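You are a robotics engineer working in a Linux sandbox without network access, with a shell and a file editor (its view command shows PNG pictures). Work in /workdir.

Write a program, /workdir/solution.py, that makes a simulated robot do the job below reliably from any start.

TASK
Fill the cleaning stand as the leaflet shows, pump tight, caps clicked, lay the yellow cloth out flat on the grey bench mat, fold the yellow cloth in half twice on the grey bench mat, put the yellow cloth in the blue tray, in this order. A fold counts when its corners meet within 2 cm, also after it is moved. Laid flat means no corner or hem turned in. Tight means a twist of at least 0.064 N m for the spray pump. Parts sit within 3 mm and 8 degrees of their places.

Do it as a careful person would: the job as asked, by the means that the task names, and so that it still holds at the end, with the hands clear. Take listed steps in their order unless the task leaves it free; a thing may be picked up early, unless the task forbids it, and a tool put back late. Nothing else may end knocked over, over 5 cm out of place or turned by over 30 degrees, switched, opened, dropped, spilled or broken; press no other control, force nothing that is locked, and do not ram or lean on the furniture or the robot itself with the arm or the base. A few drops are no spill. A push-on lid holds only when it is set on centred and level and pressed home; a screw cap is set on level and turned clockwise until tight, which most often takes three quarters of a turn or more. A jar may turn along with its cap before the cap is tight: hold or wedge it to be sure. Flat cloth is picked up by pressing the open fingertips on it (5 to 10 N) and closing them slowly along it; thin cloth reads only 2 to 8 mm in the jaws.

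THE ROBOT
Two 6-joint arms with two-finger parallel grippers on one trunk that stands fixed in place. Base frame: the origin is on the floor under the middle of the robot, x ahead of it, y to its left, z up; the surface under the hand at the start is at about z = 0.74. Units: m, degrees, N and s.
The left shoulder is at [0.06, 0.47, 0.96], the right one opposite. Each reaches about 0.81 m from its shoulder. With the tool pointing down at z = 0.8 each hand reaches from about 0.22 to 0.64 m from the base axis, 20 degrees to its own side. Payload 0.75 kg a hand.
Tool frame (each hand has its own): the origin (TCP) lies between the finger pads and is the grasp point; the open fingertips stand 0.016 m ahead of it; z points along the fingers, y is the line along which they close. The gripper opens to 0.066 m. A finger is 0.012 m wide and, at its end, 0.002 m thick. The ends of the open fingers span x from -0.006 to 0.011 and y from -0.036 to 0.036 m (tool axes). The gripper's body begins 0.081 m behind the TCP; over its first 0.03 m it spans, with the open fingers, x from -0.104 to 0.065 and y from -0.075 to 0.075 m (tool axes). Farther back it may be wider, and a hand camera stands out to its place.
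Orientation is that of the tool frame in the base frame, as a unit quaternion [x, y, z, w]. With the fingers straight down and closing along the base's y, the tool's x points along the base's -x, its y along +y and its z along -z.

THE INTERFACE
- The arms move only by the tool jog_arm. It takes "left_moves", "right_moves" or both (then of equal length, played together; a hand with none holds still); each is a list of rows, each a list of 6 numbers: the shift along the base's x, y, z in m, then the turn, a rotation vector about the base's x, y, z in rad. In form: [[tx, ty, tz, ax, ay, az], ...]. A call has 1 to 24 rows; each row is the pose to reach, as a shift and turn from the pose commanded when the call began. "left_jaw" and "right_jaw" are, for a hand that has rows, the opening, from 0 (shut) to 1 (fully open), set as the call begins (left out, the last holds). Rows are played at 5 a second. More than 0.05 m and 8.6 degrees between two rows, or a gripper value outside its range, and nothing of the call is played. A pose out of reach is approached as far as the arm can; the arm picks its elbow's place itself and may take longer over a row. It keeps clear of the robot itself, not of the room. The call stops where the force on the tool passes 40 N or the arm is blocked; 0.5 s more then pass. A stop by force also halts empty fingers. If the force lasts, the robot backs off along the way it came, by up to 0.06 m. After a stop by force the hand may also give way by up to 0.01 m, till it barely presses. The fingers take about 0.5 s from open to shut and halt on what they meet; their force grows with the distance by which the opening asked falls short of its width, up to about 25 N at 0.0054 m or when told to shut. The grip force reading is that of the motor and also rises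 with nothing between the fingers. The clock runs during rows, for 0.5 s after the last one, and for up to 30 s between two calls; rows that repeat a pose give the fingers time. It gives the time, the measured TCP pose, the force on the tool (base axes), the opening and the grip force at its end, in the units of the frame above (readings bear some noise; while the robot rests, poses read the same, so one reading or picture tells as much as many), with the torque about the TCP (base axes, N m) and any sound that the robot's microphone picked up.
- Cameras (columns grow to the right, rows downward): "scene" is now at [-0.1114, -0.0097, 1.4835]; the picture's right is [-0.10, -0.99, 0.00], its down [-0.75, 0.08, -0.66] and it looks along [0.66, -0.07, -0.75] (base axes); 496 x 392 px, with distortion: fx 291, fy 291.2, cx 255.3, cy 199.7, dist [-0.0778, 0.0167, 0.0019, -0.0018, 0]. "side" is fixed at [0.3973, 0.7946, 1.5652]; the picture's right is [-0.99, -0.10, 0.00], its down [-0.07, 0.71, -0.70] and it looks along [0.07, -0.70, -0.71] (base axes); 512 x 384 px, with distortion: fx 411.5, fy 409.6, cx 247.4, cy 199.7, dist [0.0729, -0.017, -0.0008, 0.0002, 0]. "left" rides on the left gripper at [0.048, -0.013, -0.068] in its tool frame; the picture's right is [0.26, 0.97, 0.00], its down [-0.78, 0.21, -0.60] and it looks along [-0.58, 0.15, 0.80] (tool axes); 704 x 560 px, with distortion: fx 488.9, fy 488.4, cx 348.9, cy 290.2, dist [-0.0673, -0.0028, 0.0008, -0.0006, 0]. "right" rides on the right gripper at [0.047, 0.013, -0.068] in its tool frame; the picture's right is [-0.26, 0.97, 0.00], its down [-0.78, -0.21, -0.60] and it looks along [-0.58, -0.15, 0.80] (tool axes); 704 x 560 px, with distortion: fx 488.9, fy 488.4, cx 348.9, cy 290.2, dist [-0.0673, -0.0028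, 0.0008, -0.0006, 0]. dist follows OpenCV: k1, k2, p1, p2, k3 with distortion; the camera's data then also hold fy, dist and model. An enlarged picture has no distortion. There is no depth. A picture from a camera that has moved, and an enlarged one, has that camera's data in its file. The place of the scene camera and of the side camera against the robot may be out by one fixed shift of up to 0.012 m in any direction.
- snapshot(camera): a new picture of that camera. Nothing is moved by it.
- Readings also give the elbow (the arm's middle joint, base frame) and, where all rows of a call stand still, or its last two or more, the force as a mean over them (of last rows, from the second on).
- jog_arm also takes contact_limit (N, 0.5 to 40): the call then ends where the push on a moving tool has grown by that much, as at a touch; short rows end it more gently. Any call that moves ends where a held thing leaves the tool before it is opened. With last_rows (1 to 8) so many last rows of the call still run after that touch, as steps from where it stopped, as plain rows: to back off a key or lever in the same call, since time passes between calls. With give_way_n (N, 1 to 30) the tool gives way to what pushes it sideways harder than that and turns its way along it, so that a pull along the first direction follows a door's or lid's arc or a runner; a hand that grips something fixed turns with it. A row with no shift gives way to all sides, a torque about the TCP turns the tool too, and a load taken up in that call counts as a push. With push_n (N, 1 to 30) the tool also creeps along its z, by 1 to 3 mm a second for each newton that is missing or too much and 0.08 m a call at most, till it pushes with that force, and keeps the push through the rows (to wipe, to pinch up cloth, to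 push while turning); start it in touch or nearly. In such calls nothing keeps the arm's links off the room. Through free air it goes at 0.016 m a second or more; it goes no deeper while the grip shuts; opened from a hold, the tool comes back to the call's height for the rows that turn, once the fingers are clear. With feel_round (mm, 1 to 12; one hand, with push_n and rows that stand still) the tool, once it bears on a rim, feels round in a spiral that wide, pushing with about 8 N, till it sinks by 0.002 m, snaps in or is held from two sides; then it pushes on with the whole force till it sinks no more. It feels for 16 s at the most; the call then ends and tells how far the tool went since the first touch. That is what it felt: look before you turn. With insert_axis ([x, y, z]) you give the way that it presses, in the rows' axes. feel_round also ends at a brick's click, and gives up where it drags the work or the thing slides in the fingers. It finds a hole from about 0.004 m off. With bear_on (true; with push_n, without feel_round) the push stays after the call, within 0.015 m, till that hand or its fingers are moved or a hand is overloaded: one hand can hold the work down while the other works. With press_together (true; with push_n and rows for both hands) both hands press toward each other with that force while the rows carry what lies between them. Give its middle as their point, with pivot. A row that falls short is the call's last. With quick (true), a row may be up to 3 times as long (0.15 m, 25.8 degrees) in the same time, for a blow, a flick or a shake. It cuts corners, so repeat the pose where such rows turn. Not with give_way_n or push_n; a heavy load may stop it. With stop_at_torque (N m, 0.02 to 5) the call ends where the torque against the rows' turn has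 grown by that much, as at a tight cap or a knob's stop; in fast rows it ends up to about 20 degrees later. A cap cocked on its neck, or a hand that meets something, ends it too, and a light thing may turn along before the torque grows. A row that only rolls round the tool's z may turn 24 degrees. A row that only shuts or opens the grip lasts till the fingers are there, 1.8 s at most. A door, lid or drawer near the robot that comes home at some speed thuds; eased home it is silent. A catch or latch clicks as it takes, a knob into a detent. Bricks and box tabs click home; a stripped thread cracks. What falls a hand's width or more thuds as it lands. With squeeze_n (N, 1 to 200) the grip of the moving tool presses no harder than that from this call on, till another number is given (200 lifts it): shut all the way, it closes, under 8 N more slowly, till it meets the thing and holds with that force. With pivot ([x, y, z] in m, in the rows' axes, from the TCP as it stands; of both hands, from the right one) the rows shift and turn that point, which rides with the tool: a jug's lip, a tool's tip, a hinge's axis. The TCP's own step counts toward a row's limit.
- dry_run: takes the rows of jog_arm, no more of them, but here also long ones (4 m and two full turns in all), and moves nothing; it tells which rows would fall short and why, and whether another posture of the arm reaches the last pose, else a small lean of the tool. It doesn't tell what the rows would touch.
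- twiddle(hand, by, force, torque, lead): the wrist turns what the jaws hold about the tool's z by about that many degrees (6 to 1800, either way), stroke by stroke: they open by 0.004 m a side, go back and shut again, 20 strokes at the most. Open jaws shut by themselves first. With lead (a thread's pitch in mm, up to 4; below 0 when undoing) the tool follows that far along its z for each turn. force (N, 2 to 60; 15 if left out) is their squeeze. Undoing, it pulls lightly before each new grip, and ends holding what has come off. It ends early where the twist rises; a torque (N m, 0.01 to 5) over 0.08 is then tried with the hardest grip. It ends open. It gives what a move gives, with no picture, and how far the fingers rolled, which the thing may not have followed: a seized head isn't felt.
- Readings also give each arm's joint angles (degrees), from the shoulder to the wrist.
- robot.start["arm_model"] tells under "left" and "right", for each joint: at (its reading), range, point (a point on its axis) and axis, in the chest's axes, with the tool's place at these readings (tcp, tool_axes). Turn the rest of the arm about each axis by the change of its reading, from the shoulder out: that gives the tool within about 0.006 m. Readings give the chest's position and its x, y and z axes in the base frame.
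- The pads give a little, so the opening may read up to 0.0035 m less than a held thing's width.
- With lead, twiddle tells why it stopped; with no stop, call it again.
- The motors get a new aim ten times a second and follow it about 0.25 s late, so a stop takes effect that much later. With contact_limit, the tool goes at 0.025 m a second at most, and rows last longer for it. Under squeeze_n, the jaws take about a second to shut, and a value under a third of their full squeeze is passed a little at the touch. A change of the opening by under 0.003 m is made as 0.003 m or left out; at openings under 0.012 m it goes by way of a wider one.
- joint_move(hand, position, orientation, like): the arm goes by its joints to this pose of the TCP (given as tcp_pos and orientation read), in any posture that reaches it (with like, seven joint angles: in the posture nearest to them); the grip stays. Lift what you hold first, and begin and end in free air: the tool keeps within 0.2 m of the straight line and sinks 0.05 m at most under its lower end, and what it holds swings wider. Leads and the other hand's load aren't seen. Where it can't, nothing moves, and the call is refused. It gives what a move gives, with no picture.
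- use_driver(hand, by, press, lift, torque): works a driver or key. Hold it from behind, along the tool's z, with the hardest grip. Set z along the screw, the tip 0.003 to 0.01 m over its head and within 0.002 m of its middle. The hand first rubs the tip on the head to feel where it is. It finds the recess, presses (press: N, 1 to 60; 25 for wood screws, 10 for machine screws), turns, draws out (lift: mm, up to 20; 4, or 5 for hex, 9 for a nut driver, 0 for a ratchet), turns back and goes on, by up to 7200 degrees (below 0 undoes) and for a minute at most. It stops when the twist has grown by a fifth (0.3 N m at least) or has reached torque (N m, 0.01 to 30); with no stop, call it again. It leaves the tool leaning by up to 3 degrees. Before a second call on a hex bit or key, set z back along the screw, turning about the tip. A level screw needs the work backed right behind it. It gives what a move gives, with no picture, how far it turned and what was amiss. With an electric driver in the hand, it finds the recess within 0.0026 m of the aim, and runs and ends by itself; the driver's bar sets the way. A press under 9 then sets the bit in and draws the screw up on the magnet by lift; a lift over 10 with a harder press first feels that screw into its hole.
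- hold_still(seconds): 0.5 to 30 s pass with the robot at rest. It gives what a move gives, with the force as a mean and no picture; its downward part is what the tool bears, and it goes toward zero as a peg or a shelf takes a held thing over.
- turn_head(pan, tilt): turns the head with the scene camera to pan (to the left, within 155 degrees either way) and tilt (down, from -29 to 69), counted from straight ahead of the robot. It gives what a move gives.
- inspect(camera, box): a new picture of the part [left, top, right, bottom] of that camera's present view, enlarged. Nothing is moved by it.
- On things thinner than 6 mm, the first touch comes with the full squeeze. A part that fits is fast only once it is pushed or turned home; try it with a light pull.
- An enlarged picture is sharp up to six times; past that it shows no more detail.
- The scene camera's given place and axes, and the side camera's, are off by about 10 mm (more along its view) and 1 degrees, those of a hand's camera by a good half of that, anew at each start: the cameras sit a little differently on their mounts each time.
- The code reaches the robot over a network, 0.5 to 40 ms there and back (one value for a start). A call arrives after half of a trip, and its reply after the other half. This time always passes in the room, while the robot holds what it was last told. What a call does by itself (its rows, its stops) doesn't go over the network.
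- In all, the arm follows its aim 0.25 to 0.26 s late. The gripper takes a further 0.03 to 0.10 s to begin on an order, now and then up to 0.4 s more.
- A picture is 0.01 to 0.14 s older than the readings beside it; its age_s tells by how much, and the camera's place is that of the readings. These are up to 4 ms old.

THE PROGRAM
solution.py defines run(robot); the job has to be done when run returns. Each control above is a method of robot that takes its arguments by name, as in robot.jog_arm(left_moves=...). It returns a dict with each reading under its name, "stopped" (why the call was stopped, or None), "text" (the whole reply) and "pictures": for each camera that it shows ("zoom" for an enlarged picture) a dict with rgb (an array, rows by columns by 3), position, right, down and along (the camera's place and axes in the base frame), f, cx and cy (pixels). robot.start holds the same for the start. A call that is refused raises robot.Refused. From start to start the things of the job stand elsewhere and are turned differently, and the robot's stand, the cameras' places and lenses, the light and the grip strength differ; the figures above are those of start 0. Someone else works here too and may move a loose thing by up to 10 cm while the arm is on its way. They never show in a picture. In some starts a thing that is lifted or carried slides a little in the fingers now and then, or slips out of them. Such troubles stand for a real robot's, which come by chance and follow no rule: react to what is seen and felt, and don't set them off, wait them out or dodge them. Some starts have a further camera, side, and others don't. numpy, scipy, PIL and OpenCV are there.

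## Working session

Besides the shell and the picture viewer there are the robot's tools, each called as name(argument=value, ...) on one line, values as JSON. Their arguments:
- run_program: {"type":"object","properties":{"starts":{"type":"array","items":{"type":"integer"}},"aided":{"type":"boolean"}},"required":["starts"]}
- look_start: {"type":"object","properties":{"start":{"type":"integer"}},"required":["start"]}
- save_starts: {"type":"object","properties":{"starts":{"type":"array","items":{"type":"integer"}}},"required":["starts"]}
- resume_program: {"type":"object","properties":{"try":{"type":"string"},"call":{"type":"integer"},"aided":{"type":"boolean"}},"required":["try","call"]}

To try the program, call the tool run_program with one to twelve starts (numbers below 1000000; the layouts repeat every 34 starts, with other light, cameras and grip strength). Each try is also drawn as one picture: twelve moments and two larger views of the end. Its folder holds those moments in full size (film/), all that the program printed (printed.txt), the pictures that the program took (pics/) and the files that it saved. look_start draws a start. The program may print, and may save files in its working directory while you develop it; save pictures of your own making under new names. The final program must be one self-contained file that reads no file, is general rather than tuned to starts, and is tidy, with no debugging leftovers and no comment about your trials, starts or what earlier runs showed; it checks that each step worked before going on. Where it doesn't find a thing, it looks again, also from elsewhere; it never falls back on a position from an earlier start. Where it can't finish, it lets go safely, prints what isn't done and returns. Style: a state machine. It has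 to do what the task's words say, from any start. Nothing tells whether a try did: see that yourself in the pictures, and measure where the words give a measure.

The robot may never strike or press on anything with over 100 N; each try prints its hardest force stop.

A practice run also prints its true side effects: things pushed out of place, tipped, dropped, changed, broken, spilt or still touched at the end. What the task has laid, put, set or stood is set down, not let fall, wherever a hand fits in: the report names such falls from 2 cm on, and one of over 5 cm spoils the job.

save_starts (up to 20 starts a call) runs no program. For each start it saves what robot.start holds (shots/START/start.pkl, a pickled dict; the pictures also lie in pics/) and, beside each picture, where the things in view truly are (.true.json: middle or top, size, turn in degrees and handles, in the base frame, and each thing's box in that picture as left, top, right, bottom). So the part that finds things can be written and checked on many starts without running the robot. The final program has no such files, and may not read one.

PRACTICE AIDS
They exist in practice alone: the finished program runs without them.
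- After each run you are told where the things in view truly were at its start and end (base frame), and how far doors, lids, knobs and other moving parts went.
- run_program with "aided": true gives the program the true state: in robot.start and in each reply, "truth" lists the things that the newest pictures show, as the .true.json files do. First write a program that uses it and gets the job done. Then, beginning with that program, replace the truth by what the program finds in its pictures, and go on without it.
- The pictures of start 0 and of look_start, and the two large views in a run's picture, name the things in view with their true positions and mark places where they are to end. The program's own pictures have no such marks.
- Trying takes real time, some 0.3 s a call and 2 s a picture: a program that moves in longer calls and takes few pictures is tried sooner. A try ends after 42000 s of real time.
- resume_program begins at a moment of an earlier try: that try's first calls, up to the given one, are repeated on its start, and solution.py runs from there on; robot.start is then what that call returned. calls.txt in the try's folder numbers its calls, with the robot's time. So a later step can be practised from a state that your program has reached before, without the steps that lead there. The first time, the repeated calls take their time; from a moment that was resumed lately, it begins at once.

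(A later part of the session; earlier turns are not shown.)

View /tmp/m.png

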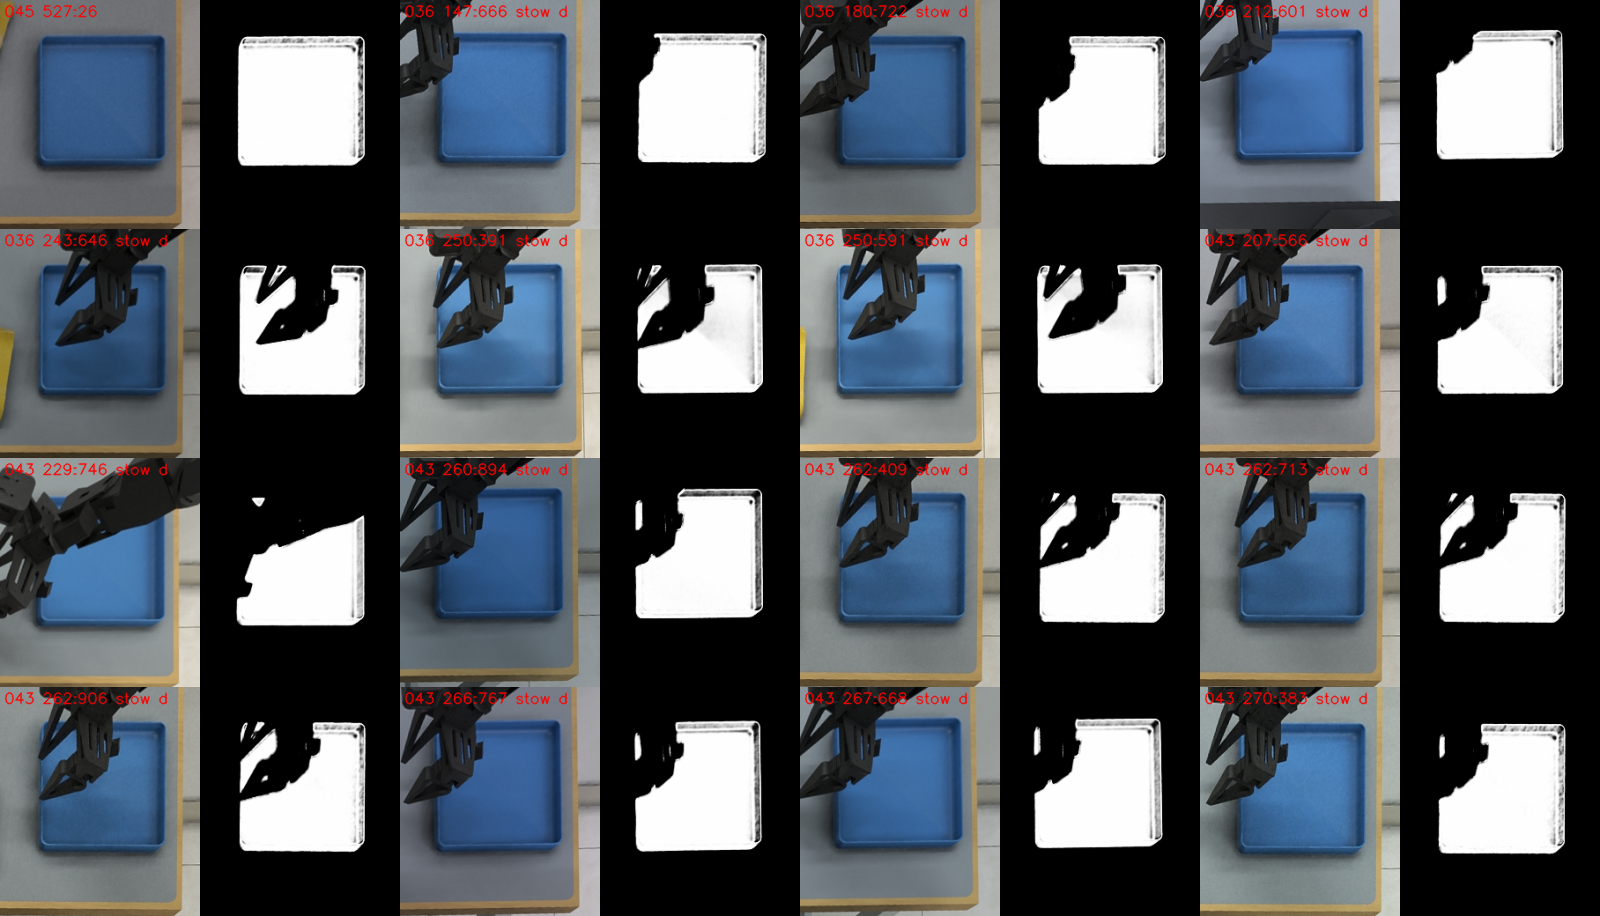

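```bash
cd /workdir/dev; cat > /tmp/ed7.py <<'E'
from ed import *
sub('p65','''        """Search for a thing round its last place; where it is hidden or found about there, it counts as unmoved."""
        known = self.things[name]
        found = self.locate(name, [self.cell.view("scene", known.pose.p, 0.25)])
        if not found or length(self.things[name].pose.p - known.pose.p) < 0.008:
            self.things[name] = known
''','''        """Search for a thing round its last place; it counts as moved only if its edges show clearly better elsewhere."""
        known = self.things[name]
        views = [self.cell.view("scene", known.pose.p, 0.25)]
        found = self.things[name] if self.locate(name, views) else known
        there, here = (self.edges_shown(name, thing, views) for thing in (found, known))
        note("  again", name, there, here, known.pose.offset_to(found.pose)[:3] * 1e3)
        self.things[name] = found if there > here + 0.12 else known

    def edges_shown(self, name, thing, views):
        """The share of a resting thing's edges that show at about its supposed place."""
        return fit_edges(Thing(thing.shape, thing.pose), views, table_freedom(thing, 2 * MM), self.others(name))
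''')
sub('p65',"if known and fit_edges(Thing(known.shape, known.pose), views, table_freedom(known, 2 * MM), self.others(name)) < 0.4:","if known and self.edges_shown(name, known, views) < 0.4:")
sub('p65','''                thing, others = Thing(PARTS[name].shape, self.things[name].pose), self.others(name)
                share = colour_share(name, thing, views, others)
                if share is not None and share < 0.3 and fit_edges(thing, views, table_freedom(thing, 2 * MM), others) < 0.45:
''','''                thing = Thing(PARTS[name].shape, self.things[name].pose)
                share = colour_share(name, thing, views, self.others(name))
                if share is not None and share < 0.3 and self.edges_shown(name, thing, views) < 0.45:
''')
sub('p90','''        if self.bench.things["tray"].distance(self.outline.points).min() < 0.02:
            self.bench.find_again("tray")
''','')
sub('p90','''        self.bench.find_again("tray")
        self.folder.move_stack''','''        self.folder.move_stack''')
sub('p90','''        """Look how far the cloth has got; only folds that were made from the flat count."""
        outline = self.folder.look(2 ** self.folds_made)
''','''        """Look how far the cloth has got, and where the tray is; only folds that were made from the flat count."""
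        outline = self.folder.look(2 ** self.folds_made)
        self.bench.find_again("tray")
''')
E
PYTHONPATH=.:$PYTHONPATH python3 /tmp/ed7.py; cat > /tmp/w3.py <<'E'
from t_tray import *
import time
last=[]; sol.note=lambda *a:last.append(a)
rng=np.random.default_rng(0)
for s in trays():
    v=s['view']; out=[]; t0=time.process_time()
    b=restored(s['st']); k0=b.things['tray'].pose
    for shift in ([0,0],[-95,0],[15,0],[0,30],rng.uniform(-70,70,2)):
        b.cell=type('C',(),dict(view=lambda self,*a:v))(); b.things['tray']=Thing(b.things['tray'].shape,k0.shifted(np.r_[shift,0]*MM)); b.find_again('tray')
        out.append('%.2f/%.2f(%d,%d)'%(last[-1][2],last[-1][3],*((b.things['tray'].pose.p-s['true'])[:2]*1e3)))
    print(s['name'].ljust(20),' '.join(out),'%.1fs'%((time.process_time()-t0)/5),flush=True)
E
PYTHONPATH=.:$PYTHONPATH python3 /tmp/w3.py
```

```text
045 527:26           0.73/0.73(-3,1) 0.73/0.51(-3,1) 0.73/0.57(-3,1) 0.73/0.35(-3,1) 0.73/0.25(-3,1) 0.2s
036 147:324 spread   0.65/0.31(1,0) 0.65/0.20(1,0) 0.65/0.23(1,0) 0.65/0.19(1,0) 0.65/0.00(1,0) 0.2s
036 147:505 spread   0.75/0.41(1,-1) 0.75/0.29(1,-1) 0.75/0.24(1,-1) 0.75/0.22(1,-1) 0.75/0.02(1,-1) 0.2s
036 147:666 stow d   0.65/0.41(1,0) 0.65/0.52(1,0) 0.65/0.21(1,0) 0.65/0.27(1,0) 0.65/0.12(1,0) 0.2s
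036 180:341 spread   0.55/0.44(-3,-1) 0.55/0.19(-4,-1) 0.55/0.41(-4,-1) 0.55/0.27(-4,-1) 0.55/0.26(-4,-1) 0.2s
036 180:722 stow d   0.61/0.53(-3,-1) 0.61/0.22(-2,0) 0.61/0.54(11,-1) 0.61/0.28(-2,0) 0.61/0.00(-2,0) 0.2s
036 212:330 spread   0.57/0.73(7,2) 0.57/0.21(7,4) 0.57/0.53(22,2) 0.57/0.38(7,4) 0.57/0.00(7,4) 0.2s
036 212:377 spread   0.57/0.75(7,2) 0.57/0.20(7,4) 0.57/0.53(22,2) 0.57/0.39(7,4) 0.57/0.00(7,4) 0.2s
036 212:499 spread   0.57/0.73(7,2) 0.57/0.23(6,4) 0.57/0.61(22,2) 0.57/0.41(6,4) 0.57/0.15(6,4) 0.2s
036 212:601 stow d   0.63/0.63(7,2) 0.63/0.18(7,4) 0.63/0.54(22,2) 0.63/0.40(7,4) 0.63/0.22(7,4) 0.2s
036 229:564 spread   0.63/0.61(-7,0) 0.63/0.25(-7,0) 0.63/0.55(7,0) 0.63/0.34(-7,0) 0.63/0.00(-7,0) 0.2s
036 243:299 spread   0.68/0.67(-2,0) 0.68/0.52(-3,-1) 0.68/0.49(-3,-1) 0.68/0.30(-3,-1) 0.68/0.14(-3,-1) 0.2s
036 243:368 spread   0.66/0.66(-2,0) 0.66/0.49(-3,-1) 0.66/0.48(-3,-1) 0.66/0.28(-3,-1) 0.66/0.28(-3,-1) 0.2s
036 243:544 spread   0.63/0.64(-2,0) 0.63/0.49(-3,-1) 0.63/0.48(-3,-1) 0.63/0.30(-3,-1) 0.63/0.00(-3,-1) 0.2s
036 243:646 stow d   0.47/0.58(-2,0) 0.47/0.56(-97,0) 0.47/0.54(12,0) 0.47/0.20(-6,-2) 0.47/0.01(-6,-2) 0.2s
036 250:271 spread   0.43/0.75(-4,5) 0.43/0.31(-99,5) 0.43/0.56(10,5) 0.43/0.28(-2,2) 0.43/0.21(-2,2) 0.2s
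036 250:391 stow d   0.58/0.60(-4,5) 0.58/0.29(-1,4) 0.58/0.58(10,5) 0.58/0.19(-1,4) 0.58/0.01(-1,4) 0.1s
036 250:591 stow d   0.69/0.70(-4,5) 0.69/0.33(-1,5) 0.69/0.68(10,5) 0.69/0.21(-1,5) 0.69/0.41(-1,5) 0.2s
036 86:276 spread    0.49/0.35(-9,0) 0.49/0.07(-9,0) 0.49/0.28(-9,0) 0.49/0.20(-9,0) 0.49/0.11(-9,0) 0.2s
036 86:586 spread    0.45/0.27(-9,1) 0.45/0.09(-9,1) 0.45/0.26(-9,1) 0.45/0.16(-9,1) 0.45/0.09(-9,1) 0.2s
043 207:566 stow d   0.38/0.50(-5,5) 0.38/0.26(-100,5) 0.38/0.54(9,5) 0.38/0.18(-13,9) 0.38/0.31(4,-19) 0.2s
043 229:358 spread   0.63/0.57(-8,1) 0.63/0.43(-8,1) 0.63/0.49(-8,1) 0.63/0.35(-8,1) 0.63/0.32(-8,1) 0.2s
043 229:746 stow d   0.74/0.59(-10,3) 0.74/0.50(-10,3) 0.74/0.56(-10,3) 0.74/0.43(-10,3) 0.74/0.28(-10,3) 0.2s
043 260:391 spread   0.60/0.56(4,4) 0.60/0.24(5,3) 0.60/0.44(5,3) 0.60/0.30(5,3) 0.60/0.15(5,3) 0.2s
043 260:546 spread   0.59/0.64(4,4) 0.59/0.26(5,3) 0.59/0.50(19,4) 0.59/0.27(5,3) 0.59/0.01(5,3) 0.2s
043 260:665 spread   0.58/0.61(4,4) 0.58/0.24(6,3) 0.58/0.41(6,3) 0.58/0.27(6,3) 0.58/0.00(6,3) 0.2s
043 260:698 spread   0.49/0.60(4,4) 0.49/0.36(2,3) 0.49/0.40(19,4) 0.49/0.23(2,3) 0.49/0.00(2,3) 0.2s
043 260:894 stow d   0.60/0.59(4,4) 0.60/0.46(3,5) 0.60/0.59(19,4) 0.60/0.27(3,5) 0.60/0.06(3,5) 0.2s
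043 262:304 spread   0.66/0.65(-1,0) 0.66/0.49(-1,0) 0.66/0.47(-1,0) 0.66/0.36(-1,0) 0.66/0.21(-1,0) 0.2s
043 262:409 stow d   0.67/0.64(-1,0) 0.67/0.54(-10,0) 0.67/0.58(13,0) 0.67/0.17(-10,0) 0.67/0.00(-10,0) 0.2s
043 262:713 stow d   0.62/0.63(-10,0) 0.62/0.53(-105,0) 0.62/0.86(4,0) 0.62/0.22(-10,0) 0.62/0.06(-10,0) 0.2s
043 262:906 stow d   0.68/0.64(-10,0) 0.68/0.56(-1,0) 0.68/0.84(4,0) 0.68/0.19(-1,0) 0.68/0.14(-1,0) 0.2s
043 266:767 stow d   0.67/0.62(1,6) 0.67/0.50(0,7) 0.67/0.54(0,7) 0.67/0.29(0,7) 0.67/0.19(0,7) 0.2s
043 267:364 spread   0.59/0.24(4,6) 0.59/0.12(4,6) 0.59/0.22(4,6) 0.59/0.14(4,6) 0.59/0.03(4,6) 0.2s
043 267:668 stow d   0.53/0.62(4,6) 0.53/0.51(-90,6) 0.53/0.57(19,6) 0.53/0.31(3,7) 0.53/0.04(3,7) 0.2s
043 270:383 stow d   0.63/0.64(-4,0) 0.63/0.51(-4,0) 0.63/0.54(10,0) 0.63/0.29(-4,0) 0.63/0.14(-4,0) 0.2s
043 271:256 spread   0.59/0.62(-4,0) 0.59/0.44(-4,-1) 0.59/0.43(-4,-1) 0.59/0.28(-4,-1) 0.59/0.18(-4,-1) 0.2s
043 271:552 stow d   0.54/0.54(-4,0) 0.54/0.53(-99,0) 0.54/0.49(10,0) 0.54/0.21(-7,-1) 0.54/0.44(-4,-10) 0.2s
043 278:472 spread   0.61/0.40(0,0) 0.61/0.12(0,0) 0.61/0.38(0,0) 0.61/0.20(0,0) 0.61/0.10(0,0) 0.2s
043 278:574 stow d   0.55/0.64(-3,2) 0.55/0.16(0,1) 0.55/0.57(11,2) 0.55/0.20(0,1) 0.55/0.22(0,1) 0.2s
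```

```bash
cd /workdir; ls; md5sum solution.py out/final.py; ls parts
```

```text
dev
out
parts
parts_013
parts_014
parts_015
parts_016
parts_017
parts_020
parts_021
parts_024
parts_028
parts_036
parts_043
parts_044
pics
runs
shots
solution.py
start0
960c602453ecfdf157b9f2312af4949a  solution.py
960c602453ecfdf157b9f2312af4949a  out/final.py
p00_base.py
p10_kin.py
p20_body.py
p30_calib.py
p31_fingers.py
p40_arm.py
p50_shapes.py
p55_things.py
p60_see.py
p65_bench.py
p70_plan.py
p72_mover.py
p75_stand.py
p80_outline.py
p85_cloth.py
p90_job.py
```

```bash
cd /workdir; diff -r parts parts_044 2>/dev/null || (ls -d parts* dev/parts* 2>/dev/null)
```

```text
diff -r parts/p65_bench.py parts_044/p65_bench.py
125c125
<         """Search for a thing round its last place; it counts as moved only if its edges show clearly better elsewhere."""
---
>         """Search for a thing round its last place; where it is hidden or found about there, it counts as unmoved."""
127,135c127,129
<         views = [self.cell.view("scene", known.pose.p, 0.25)]
<         found = self.things[name] if self.locate(name, views) else known
<         there, here = (self.edges_shown(name, thing, views) for thing in (found, known))
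<         note("  again", name, there, here, known.pose.offset_to(found.pose)[:3] * 1e3)
<         self.things[name] = found if there > here + 0.12 else known
< 
<     def edges_shown(self, name, thing, views):
<         """The share of a resting thing's edges that show at about its supposed place."""
<         return fit_edges(Thing(thing.shape, thing.pose), views, table_freedom(thing, 2 * MM), self.others(name))
---
>         found = self.locate(name, [self.cell.view("scene", known.pose.p, 0.25)])
>         if not found or length(self.things[name].pose.p - known.pose.p) < 0.008:
>             self.things[name] = known
186c180
<             if known and self.edges_shown(name, known, views) < 0.4:
---
>             if known and fit_edges(Thing(known.shape, known.pose), views, table_freedom(known, 2 * MM), self.others(name)) < 0.4:
199,201c193,195
<                 thing = Thing(PARTS[name].shape, self.things[name].pose)
<                 share = colour_share(name, thing, views, self.others(name))
<                 if share is not None and share < 0.3 and self.edges_shown(name, thing, views) < 0.45:
---
>                 thing, others = Thing(PARTS[name].shape, self.things[name].pose), self.others(name)
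>                 share = colour_share(name, thing, views, others)
>                 if share is not None and share < 0.3 and fit_edges(thing, views, table_freedom(thing, 2 * MM), others) < 0.45:
diff -r parts/p90_job.py parts_044/p90_job.py
146c146
<         """Look how far the cloth has got, and where the tray is; only folds that were made from the flat count."""
---
>         """Look how far the cloth has got; only folds that were made from the flat count."""
148d147
<         self.bench.find_again("tray")
172a172,173
>         if self.bench.things["tray"].distance(self.outline.points).min() < 0.02:
>             self.bench.find_again("tray")
192a194
>         self.bench.find_again("tray")
parts
parts_013
parts_014
parts_015
parts_016
parts_017
parts_020
parts_021
parts_024
parts_028
parts_036
parts_043
parts_044
```

```bash
cd /workdir; cat parts/p90_job.py; sed -n 95,215p parts/p65_bench.py
```

```text
# ---------------------------------------------------------------- the state machine

STEPS = [("mount", "spray bottle"), ("mount", "spray pump"), ("tighten", "spray pump"), ("mount", "blue cap"),
         ("click", "blue cap"), ("mount", "dust brush"), ("mount", "swab tube"), ("mount", "green cap"),
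         ("click", "green cap"), ("mount", "dust blower")]
CLOTH_STEPS = ["lay the cloth out flat", "fold the cloth", "fold the cloth again", "put the cloth in the tray"]
MOST_TRIES = {"survey": 3, "mount": 11, "tighten": 14, "click": 3, "spread": 70, "fold": 30, "unfold": 10, "stow": 12,
              "recover": 60}
WIDEST_GAP = 0.02  # between corners that are to meet


def folds_shown(outline):
    """How many neat folds the cloth has by its outline, or None if it has no neat shape."""
    quad = outline.quad()
    sides, fill = sides_of(quad), outline.area / area_of(quad)
    note("  SHAPE", sides * 1e3, length(quad[:2] - quad[2:]) * 1e3, "fill %.3f area %.3f" % (fill, outline.area / 0.09),
         [round(c.quality, 1) for c in outline.corners])
    short, long = sides[::2], sides[1::2]
    square = all(corner_near([outline], point, unit(quad.mean(0) - point), 0.012, 0.5) is not None for point in quad)
    level = np.ptp(length(quad[:2] - quad[2:])) < 0.02  # a raised corner seems to lie farther off
    if square and level and outline.area > 0.93 * CLOTH_SIDE ** 2 and sides.min() > 0.281 and sides.max() < 0.32:
        return 0
    if fill > 0.9 and long.min() > 0.27 and long.max() < 0.325 and short.min() > 0.12 and short.max() < 0.175:
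        return 1
    if fill > 0.88 and sides.min() > 0.115 and sides.max() < 0.185:
        return 2
    return None


class Job:
    """Each state does one thing, checks it and returns the next state; any trouble leads to recover."""

    def __init__(self, robot):
        self.cell = Cell(robot)
        self.bench = Bench(self.cell)
        self.fitter, self.folder = Fitter(self.bench), Folder(self.bench)
        self.tries, self.fastened = Counter(), set()
        self.name, self.transfer, self.outline = None, None, None
        self.searches, self.folds_made, self.cloth_done, self.corners_meet = 0, 0, 0, True
        self.resume = self.survey

    def run(self):
        state = self.survey
        while state:
            try:
                note("STATE", state.__name__, self.name)
                state = state()
            except Exception as trouble:
                probe("error", trouble)
                note(f"Trouble in {state.__name__}: {trouble}.")
                state = self.recover if self.may_try("recover") else self.finish

    def may_try(self, action, name=None):
        self.tries[action, name] += 1
        return self.tries[action, name] <= MOST_TRIES[action]

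    def is_done(self, action, name):
        return name in (self.bench.mounted if action == "mount" else self.fastened)

    def survey(self):
        if not self.may_try("survey"):
            return self.finish
        for hand in HANDS:
            self.cell.anchor(hand, PARKED[hand])
        self.bench.survey()
        probe("survey")
        self.resume = self.choose
        return self.choose

    def choose(self):
        """The first step at the stand that is still to be done and may still be tried."""
        self.fastened &= self.bench.mounted
        for action, name in STEPS:
            ready = self.bench.has_seat(name) if action == "mount" else name in self.bench.mounted
            if ready and not self.is_done(action, name) and self.may_try(action, name):
                self.name = name
                return {"mount": self.fetch, "tighten": self.tighten, "click": self.click}[action]
        return self.review_stand

    def review_stand(self):
        """Go on to the cloth if, with the hands out of the way, all that was mounted still shows in its place."""
        mounted = set(self.bench.mounted)
        self.fitter.park()
        self.bench.refresh()
        if self.bench.mounted == mounted:
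            self.resume = self.judge_cloth
        return self.resume

    def fetch(self):
        """Pick the part up; if that hand cannot mount it so, put it where it can be taken better."""
        fitter, bench = self.fitter, self.bench
        if self.name not in bench.things or self.tries["mount", self.name] % 4 == 0:
            return self.search
        fitter.planner.boldness = ramp(self.tries["mount", self.name], 2, 6)
        self.transfer, direct = fitter.plan(self.name)
        between = self.transfer.place.tool * self.transfer.grip.held
        fitter.pick(self.transfer)
        if direct:
            return self.mount
        fitter.set_down(self.transfer.place.tool, between)
        return self.choose

    def search(self):
        """Look for a missing part with the hands' cameras, over another stretch of the mat each time."""
        self.fitter.park()
        self.bench.forget(self.name)
        self.searches += 1
        self.bench.refresh(self.bench.look_round(self.bench.mat_point(0.26, (0.65, 0.2, 0.45, 0.1)[self.searches % 4])))
        if self.name not in self.bench.things:
            raise Trouble(f"the {self.name} is not in sight")
        return self.choose

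    def mount(self):
        fitter, name = self.fitter, self.name
        fitter.carry(self.transfer.place.tool.shifted(UP * (entry_of(name) + 0.025)))
        seat = fitter.insert(fitter.sight_seat, entry_of(name))
        fitter.let_go(self.transfer.grip.opening(0.009))
        fitter.check_mount(name, seat)
        probe("mounted", name)
        if name.endswith("cap") and "snap" in self.cell.heard:
            self.fastened.add(name)
        return self.choose

    def tighten(self):
        """The pump is tight when it sticks and looks to be down; if it looks a little high, it has to stick once more."""
        fitter = self.fitter
        stuck, share = fitter.tighten(), fitter.screwed_share()
        note("  screwed", stuck, share)
        probe("mounted", self.name)
        if stuck and share > (0.45 if self.tries["stick", self.name] else 0.8):
            self.fastened.add(self.name)
        elif stuck:
            self.tries["stick", self.name], fitter.stuck = share > 0.45, 1.0
        return self.choose

    def click(self):
        fitter, name = self.fitter, self.name
        clicked = fitter.press_home(name)
        fitter.check_mount(name, self.bench.seat(name))
        probe("mounted", name)
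        if clicked:
            self.fastened.add(name)
        return self.choose

    def judge_cloth(self):
        """Look how far the cloth has got, and where the tray is; only folds that were made from the flat count."""
        outline = self.folder.look(2 ** self.folds_made)
        self.bench.find_again("tray")
        probe("judge")
        folds = folds_shown(outline)
        overhangs = not cell_values(self.bench.mat, outline.points + AHEAD * 0.012).all()
        if folds is None or folds > self.folds_made or folds == 0 and overhangs and self.tries["spread", None] < 10:
            self.cloth_done, self.folds_made, self.outline = 0, 0, Outline(outline.view)
            return self.spread if self.may_try("spread") else self.finish
        self.cloth_done, self.folds_made, self.outline = max(folds, 1), folds, Outline(outline.view, 2 ** folds)
        return self.check_corners if folds else self.fold

    def check_corners(self):
        """A fold counts if its corners meet, at first with a margin for what the picture misses; else it is made anew."""
        folds, gap = self.folds_made, np.inf if self.folder.corner_lost else self.folder.corner_gap(self.outline)
        note(f"After fold {folds} the corners lie within {gap / MM:.0f} mm of each other.")
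        if gap > WIDEST_GAP - 0.0025 * ramp(self.tries["unfold", None], 9, 3) and self.may_try("unfold"):
            return self.unfold
        in_tray = np.abs(self.bench.things["tray"].pose.local(self.outline.points)[:, :2]).max() < 0.107
        self.cloth_done, self.corners_meet = folds + 1 + (folds == 2 and in_tray), gap < WIDEST_GAP
        return (self.fold, self.stow, self.finish)[self.cloth_done - 2]

    def unfold(self):
        self.folder.unfold(self.outline)
        return self.judge_cloth

    def spread(self):
        self.folder.open_up(self.outline, boldness=min(0.1 * (self.tries["spread", None] - 1), 0.6))
        return self.judge_cloth

    def fold(self):
        """Make the next fold; a cloth that lies where it cannot be folded is laid out anew."""
        if not self.may_try("fold"):
            return self.finish
        folder, quad = self.folder, self.outline.quad()
        try:
            plan = (folder.plan_first_fold if self.cloth_done == 1 else folder.plan_second_fold)(quad)
        except Trouble as trouble:
            note("  no plan", trouble)
            return self.unfold if self.folds_made and self.may_try("unfold") else self.spread
        self.folds_made = self.cloth_done
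        folder.fold(quad, *plan)
        return self.judge_cloth

    def stow(self):
        if not self.may_try("stow"):
            return self.finish
        self.folder.move_stack(self.outline, self.bench.things["tray"].pose)
        self.folder.pat(self.folder.look(4))
        return self.judge_cloth

    def let_go_safely(self):
        with suppress(Trouble):
            self.folder.put_down()
        if self.fitter.load:
            self.fitter.put_back()
        for hand in HANDS:
            self.fitter.withdraw(hand)

    def recover(self):
        """Empty the hands, take them out of the way, and look where things are now."""
        self.let_go_safely()
        if self.resume == self.choose:
            self.bench.refresh()
        return self.resume

    def finish(self):
        try:
            self.let_go_safely()
        except Trouble as trouble:
            note(f"The hands are not clear: {trouble}.")
        left = [f"{action} the {name}" for action, name in STEPS if not self.is_done(action, name)]
        left += CLOTH_STEPS[self.cloth_done:] + ["make the cloth's corners meet"] * (not self.corners_meet)
        note("Not done: " + ", ".join(left) + "." if left else "The job is done.")


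def run(robot):
    Job(robot).run()
            if name == "leaflet":
                local = thing.pose.local(CELLS)
                allowed &= (local[..., 2] > 0) | (np.abs(local[..., 1]) > LEAFLET.size[1] / 2)
            elif name != but and {name, but} - {"block", "post", "dust brush"}:
                allowed &= ~ndimage.binary_fill_holes(thing.distance(CELLS + UP * 0.011) < 0.004)
        return allowed

    def others(self, *but):
        return [thing for name, thing in self.things.items() if name not in but]

    def locate(self, name, views, margin=0.016):
        """Search the views for a thing, in each way that it may rest; returns whether it was found."""
        shape, *rests = FIXTURES[name] if name in FIXTURES else (PARTS[name].shape, *PARTS[name].rests)
        allowed, matches = self.open_cells(name, margin), []
        for rest in rests:
            colour, edges, thing = search(shape, rest, views, allowed, self.others(name, "post"))
            if colour > 0.2 and edges > 0.33 or name == "tray" and colour > 0.4:
                matches.append((edges * colour ** 0.3, thing))
                if edges > 0.6:
                    break
        if not matches:
            self.things.pop(name, None)
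            return False
        thing = self.things[name] = max(matches, key=lambda match: match[0])[1]
        if name == "dust brush" and "block" in self.things and "post" not in self.things:
            block = self.things["block"].pose.p
            self.things["post"] = Thing(POST, Pose(at_height(2 * block - thing.pose.p, TABLE), np.eye(3)))
        return True

    def find_again(self, name):
        """Search for a thing round its last place; it counts as moved only if its edges show clearly better elsewhere."""
        known = self.things[name]
        views = [self.cell.view("scene", known.pose.p, 0.25)]
        found = self.things[name] if self.locate(name, views) else known
        there, here = (self.edges_shown(name, thing, views) for thing in (found, known))
        note("  again", name, there, here, known.pose.offset_to(found.pose)[:3] * 1e3)
        self.things[name] = found if there > here + 0.12 else known

    def edges_shown(self, name, thing, views):
        """The share of a resting thing's edges that show at about its supposed place."""
        return fit_edges(Thing(thing.shape, thing.pose), views, table_freedom(thing, 2 * MM), self.others(name))

    def forget(self, name):
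        self.things.pop(name, None)
        self.mounted.discard(name)
        for rider in [rider for rider in self.mounted if MOUNTS[rider][0] == name]:
            self.forget(rider)

    def on_seat(self, name, seat, more_views=()):
        """The part, as the cameras see it on or about its seat, and the share of its edges that show."""
        views = list(more_views) + [self.cell.view("scene", seat.p + UP * 0.04, 0.07)]
        thing, others, axis = Thing(PARTS[name].shape, seat), self.others(name), seat.R[:, 2]
        take_best(thing, views, twists(np.outer(np.arange(-8 if name == "spray pump" else -2, 9) * MM, axis)), others)
        edges = fit_edges(thing, views, wobble(1 * MM, 1.5 * MM, 2.5 * DEG), others)
        if edges < 0.6:
            other, leans = Thing(thing.shape, seat), np.arange(-32, 33, 4)[:, None] * DEG
            take_best(other, views, grid_of(twists(np.outer(np.arange(0, 26, 3) * MM, axis)), *(
                twists(turns=leans * way, about=axis * entry_of(name)) for way in np.eye(3)[:2])), others, 2 * MM)
            rival = fit_edges(other, views, wobble(2 * MM, 2 * MM, 3 * DEG), others)
            if rival > edges + 0.08:
                thing, edges = other, rival
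        colour = colour_share(name, thing, views, others)
        note("  on seat", name, edges, colour)
        return thing, edges if edges > 0.7 or colour is None or colour > 0.15 else 0.0

    def seat(self, name):
        return seat_of(name, self.things[MOUNTS[name][0]])

    def has_seat(self, name):
        return MOUNTS[name][0] in self.mounted | {"stand"}

    def is_by_seat(self, name):
        thing = self.things[name]
        return self.has_seat(name) and not is_lying(thing) and length(thing.pose.p - self.seat(name).p) < 0.04

    def locate_on_seat(self, name, views):
        """Look whether a part is on its seat, be it ever so badly."""
        if not self.has_seat(name):
            return False
        thing, edges = self.on_seat(name, self.seat(name))
        if edges < 0.58 or (colour_share(name, thing, views, self.others()) or 0) < 0.25:
            return False
        self.things[name] = thing
        if sits_right(name, thing, self.seat(name)):
            self.mounted.add(name)
        return True

    def refresh_fixtures(self, views):
        """Search for the stand and the block where they no longer show; what they bear goes along with them."""
        for name, riders in (("stand", self.mounted), ("block", {"post"})):
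            known = self.things.get(name)
            if known and self.edges_shown(name, known, views) < 0.4:
                riders = {rider: self.things.pop(rider) for rider in riders & self.things.keys()}
                self.locate(name, views)
                move = self.things.setdefault(name, known).pose * known.pose.inverse()
                note("  fixture", name, known.pose.offset_to(self.things[name].pose) * 1e3)
                self.things.update({rider: Thing(thing.shape, move * thing.pose) for rider, thing in riders.items()})

    def refresh(self, more_views=()):
        """Check that the things are where they were, and search for those that are not."""
        views, self.glimpses = self.overview() + self.glimpses + list(more_views), []
        self.refresh_fixtures(views)
        for name in PARTS:
            if name in self.things:
                thing = Thing(PARTS[name].shape, self.things[name].pose)
                share = colour_share(name, thing, views, self.others(name))
                if share is not None and share < 0.3 and self.edges_shown(name, thing, views) < 0.45:
                    note("  gone", name, share)
                    self.forget(name)
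        for name in MOUNTS:
            if name not in self.things and not self.locate_on_seat(name, views):
                self.locate(name, views, 0.05 if len(views) > 3 else 0.016)

    def room(self, points, ignore=()):
        """How far each of the points keeps from the things and the robot's body."""
        heap = cell_values(self.heap, points) * ("cloth" not in ignore)
        room = np.where(heap > 0, np.maximum(points[:, 2] - TABLE - heap, 0.004), 1.0)
        room = np.minimum(room, length(np.maximum(points[:, ::2] - PLATFORM_EDGE, 0)))
        for name, thing in self.things.items():
            if name not in ignore:
                room = np.minimum(room, thing.distance(points))
```

```bash
cd /workdir/dev; (timeout 500 python3 mock3.py e9.py 2>&1 | tail -15); python3 lint.py; md5sum ../out/final.py ../solution.py; wc ../out/final.py
```

```text
judge_cloth 0 1; spread 0 4; judge_cloth 42 38; fold 45 42; judge_cloth 80 74; check_corners 85 78; fold 92 83; judge_cloth 120 115; check_corners 124 119; stow 130 122; judge_cloth 171 159; check_corners 174 163; finish 177 165; 3254 lines; longest 130 over 130: 0 over 120: 53
0b689b8d3fd13ca0bfb9c9fd4322c1ca  ../out/final.py
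960c602453ecfdf157b9f2312af4949a  ../solution.py
  3253  20363 168427 ../out/final.py
```

```bash
cd /workdir/dev; cat /tmp/w3.py; cat t_tray.py | head -40; nproc
```

```text
from t_tray import *
import time
last=[]; sol.note=lambda *a:last.append(a)
rng=np.random.default_rng(0)
for s in trays():
    v=s['view']; out=[]; t0=time.process_time()
    b=restored(s['st']); k0=b.things['tray'].pose
    for shift in ([0,0],[-95,0],[15,0],[0,30],rng.uniform(-70,70,2)):
        b.cell=type('C',(),dict(view=lambda self,*a:v))(); b.things['tray']=Thing(b.things['tray'].shape,k0.shifted(np.r_[shift,0]*MM)); b.find_again('tray')
        out.append('%.2f/%.2f(%d,%d)'%(last[-1][2],last[-1][3],*((b.things['tray'].pose.p-s['true'])[:2]*1e3)))
    print(s['name'].ljust(20),' '.join(out),'%.1fs'%((time.process_time()-t0)/5),flush=True)
from t_ev import *
np.set_printoptions(precision=2,suppress=True,linewidth=240)
def trays():
    for s in pickle.load(open('/tmp/tray.pkl','rb')):
        v=s['view']=View(s['pic'],'scene',None,Pose(*s['pose'])); v.hidden=s['hidden']; v.greys=s['greys']; yield s
if __name__=='__main__':
    ims=[];lab=[]
    for s in trays():
        if 'spread' in s['name']: continue
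        v=s['view']; U,V=np.meshgrid(np.arange(170,-170,-1.5),np.arange(170,-220,-1.5)); P=at_height(s['true'],TABLE+0.014)+np.dstack([V,U,0*U])*MM
        px=v.project(P); T=sample(tones(v),px); L=likeness(T,'blue')
        ims.append(np.hstack([sample(bgr(v),px),np.repeat((L*255).astype(np.uint8)[...,None],3,2)])); lab.append(s['name'])
        ins=(abs(U)<90)&(abs(V)<90); print(s['name'],np.percentile(T[ins],[5,50,95],axis=0).T.ravel())
    cv2.imwrite('/tmp/m.png',mont(ims[:16],4,400,lab[:16]))
2
```

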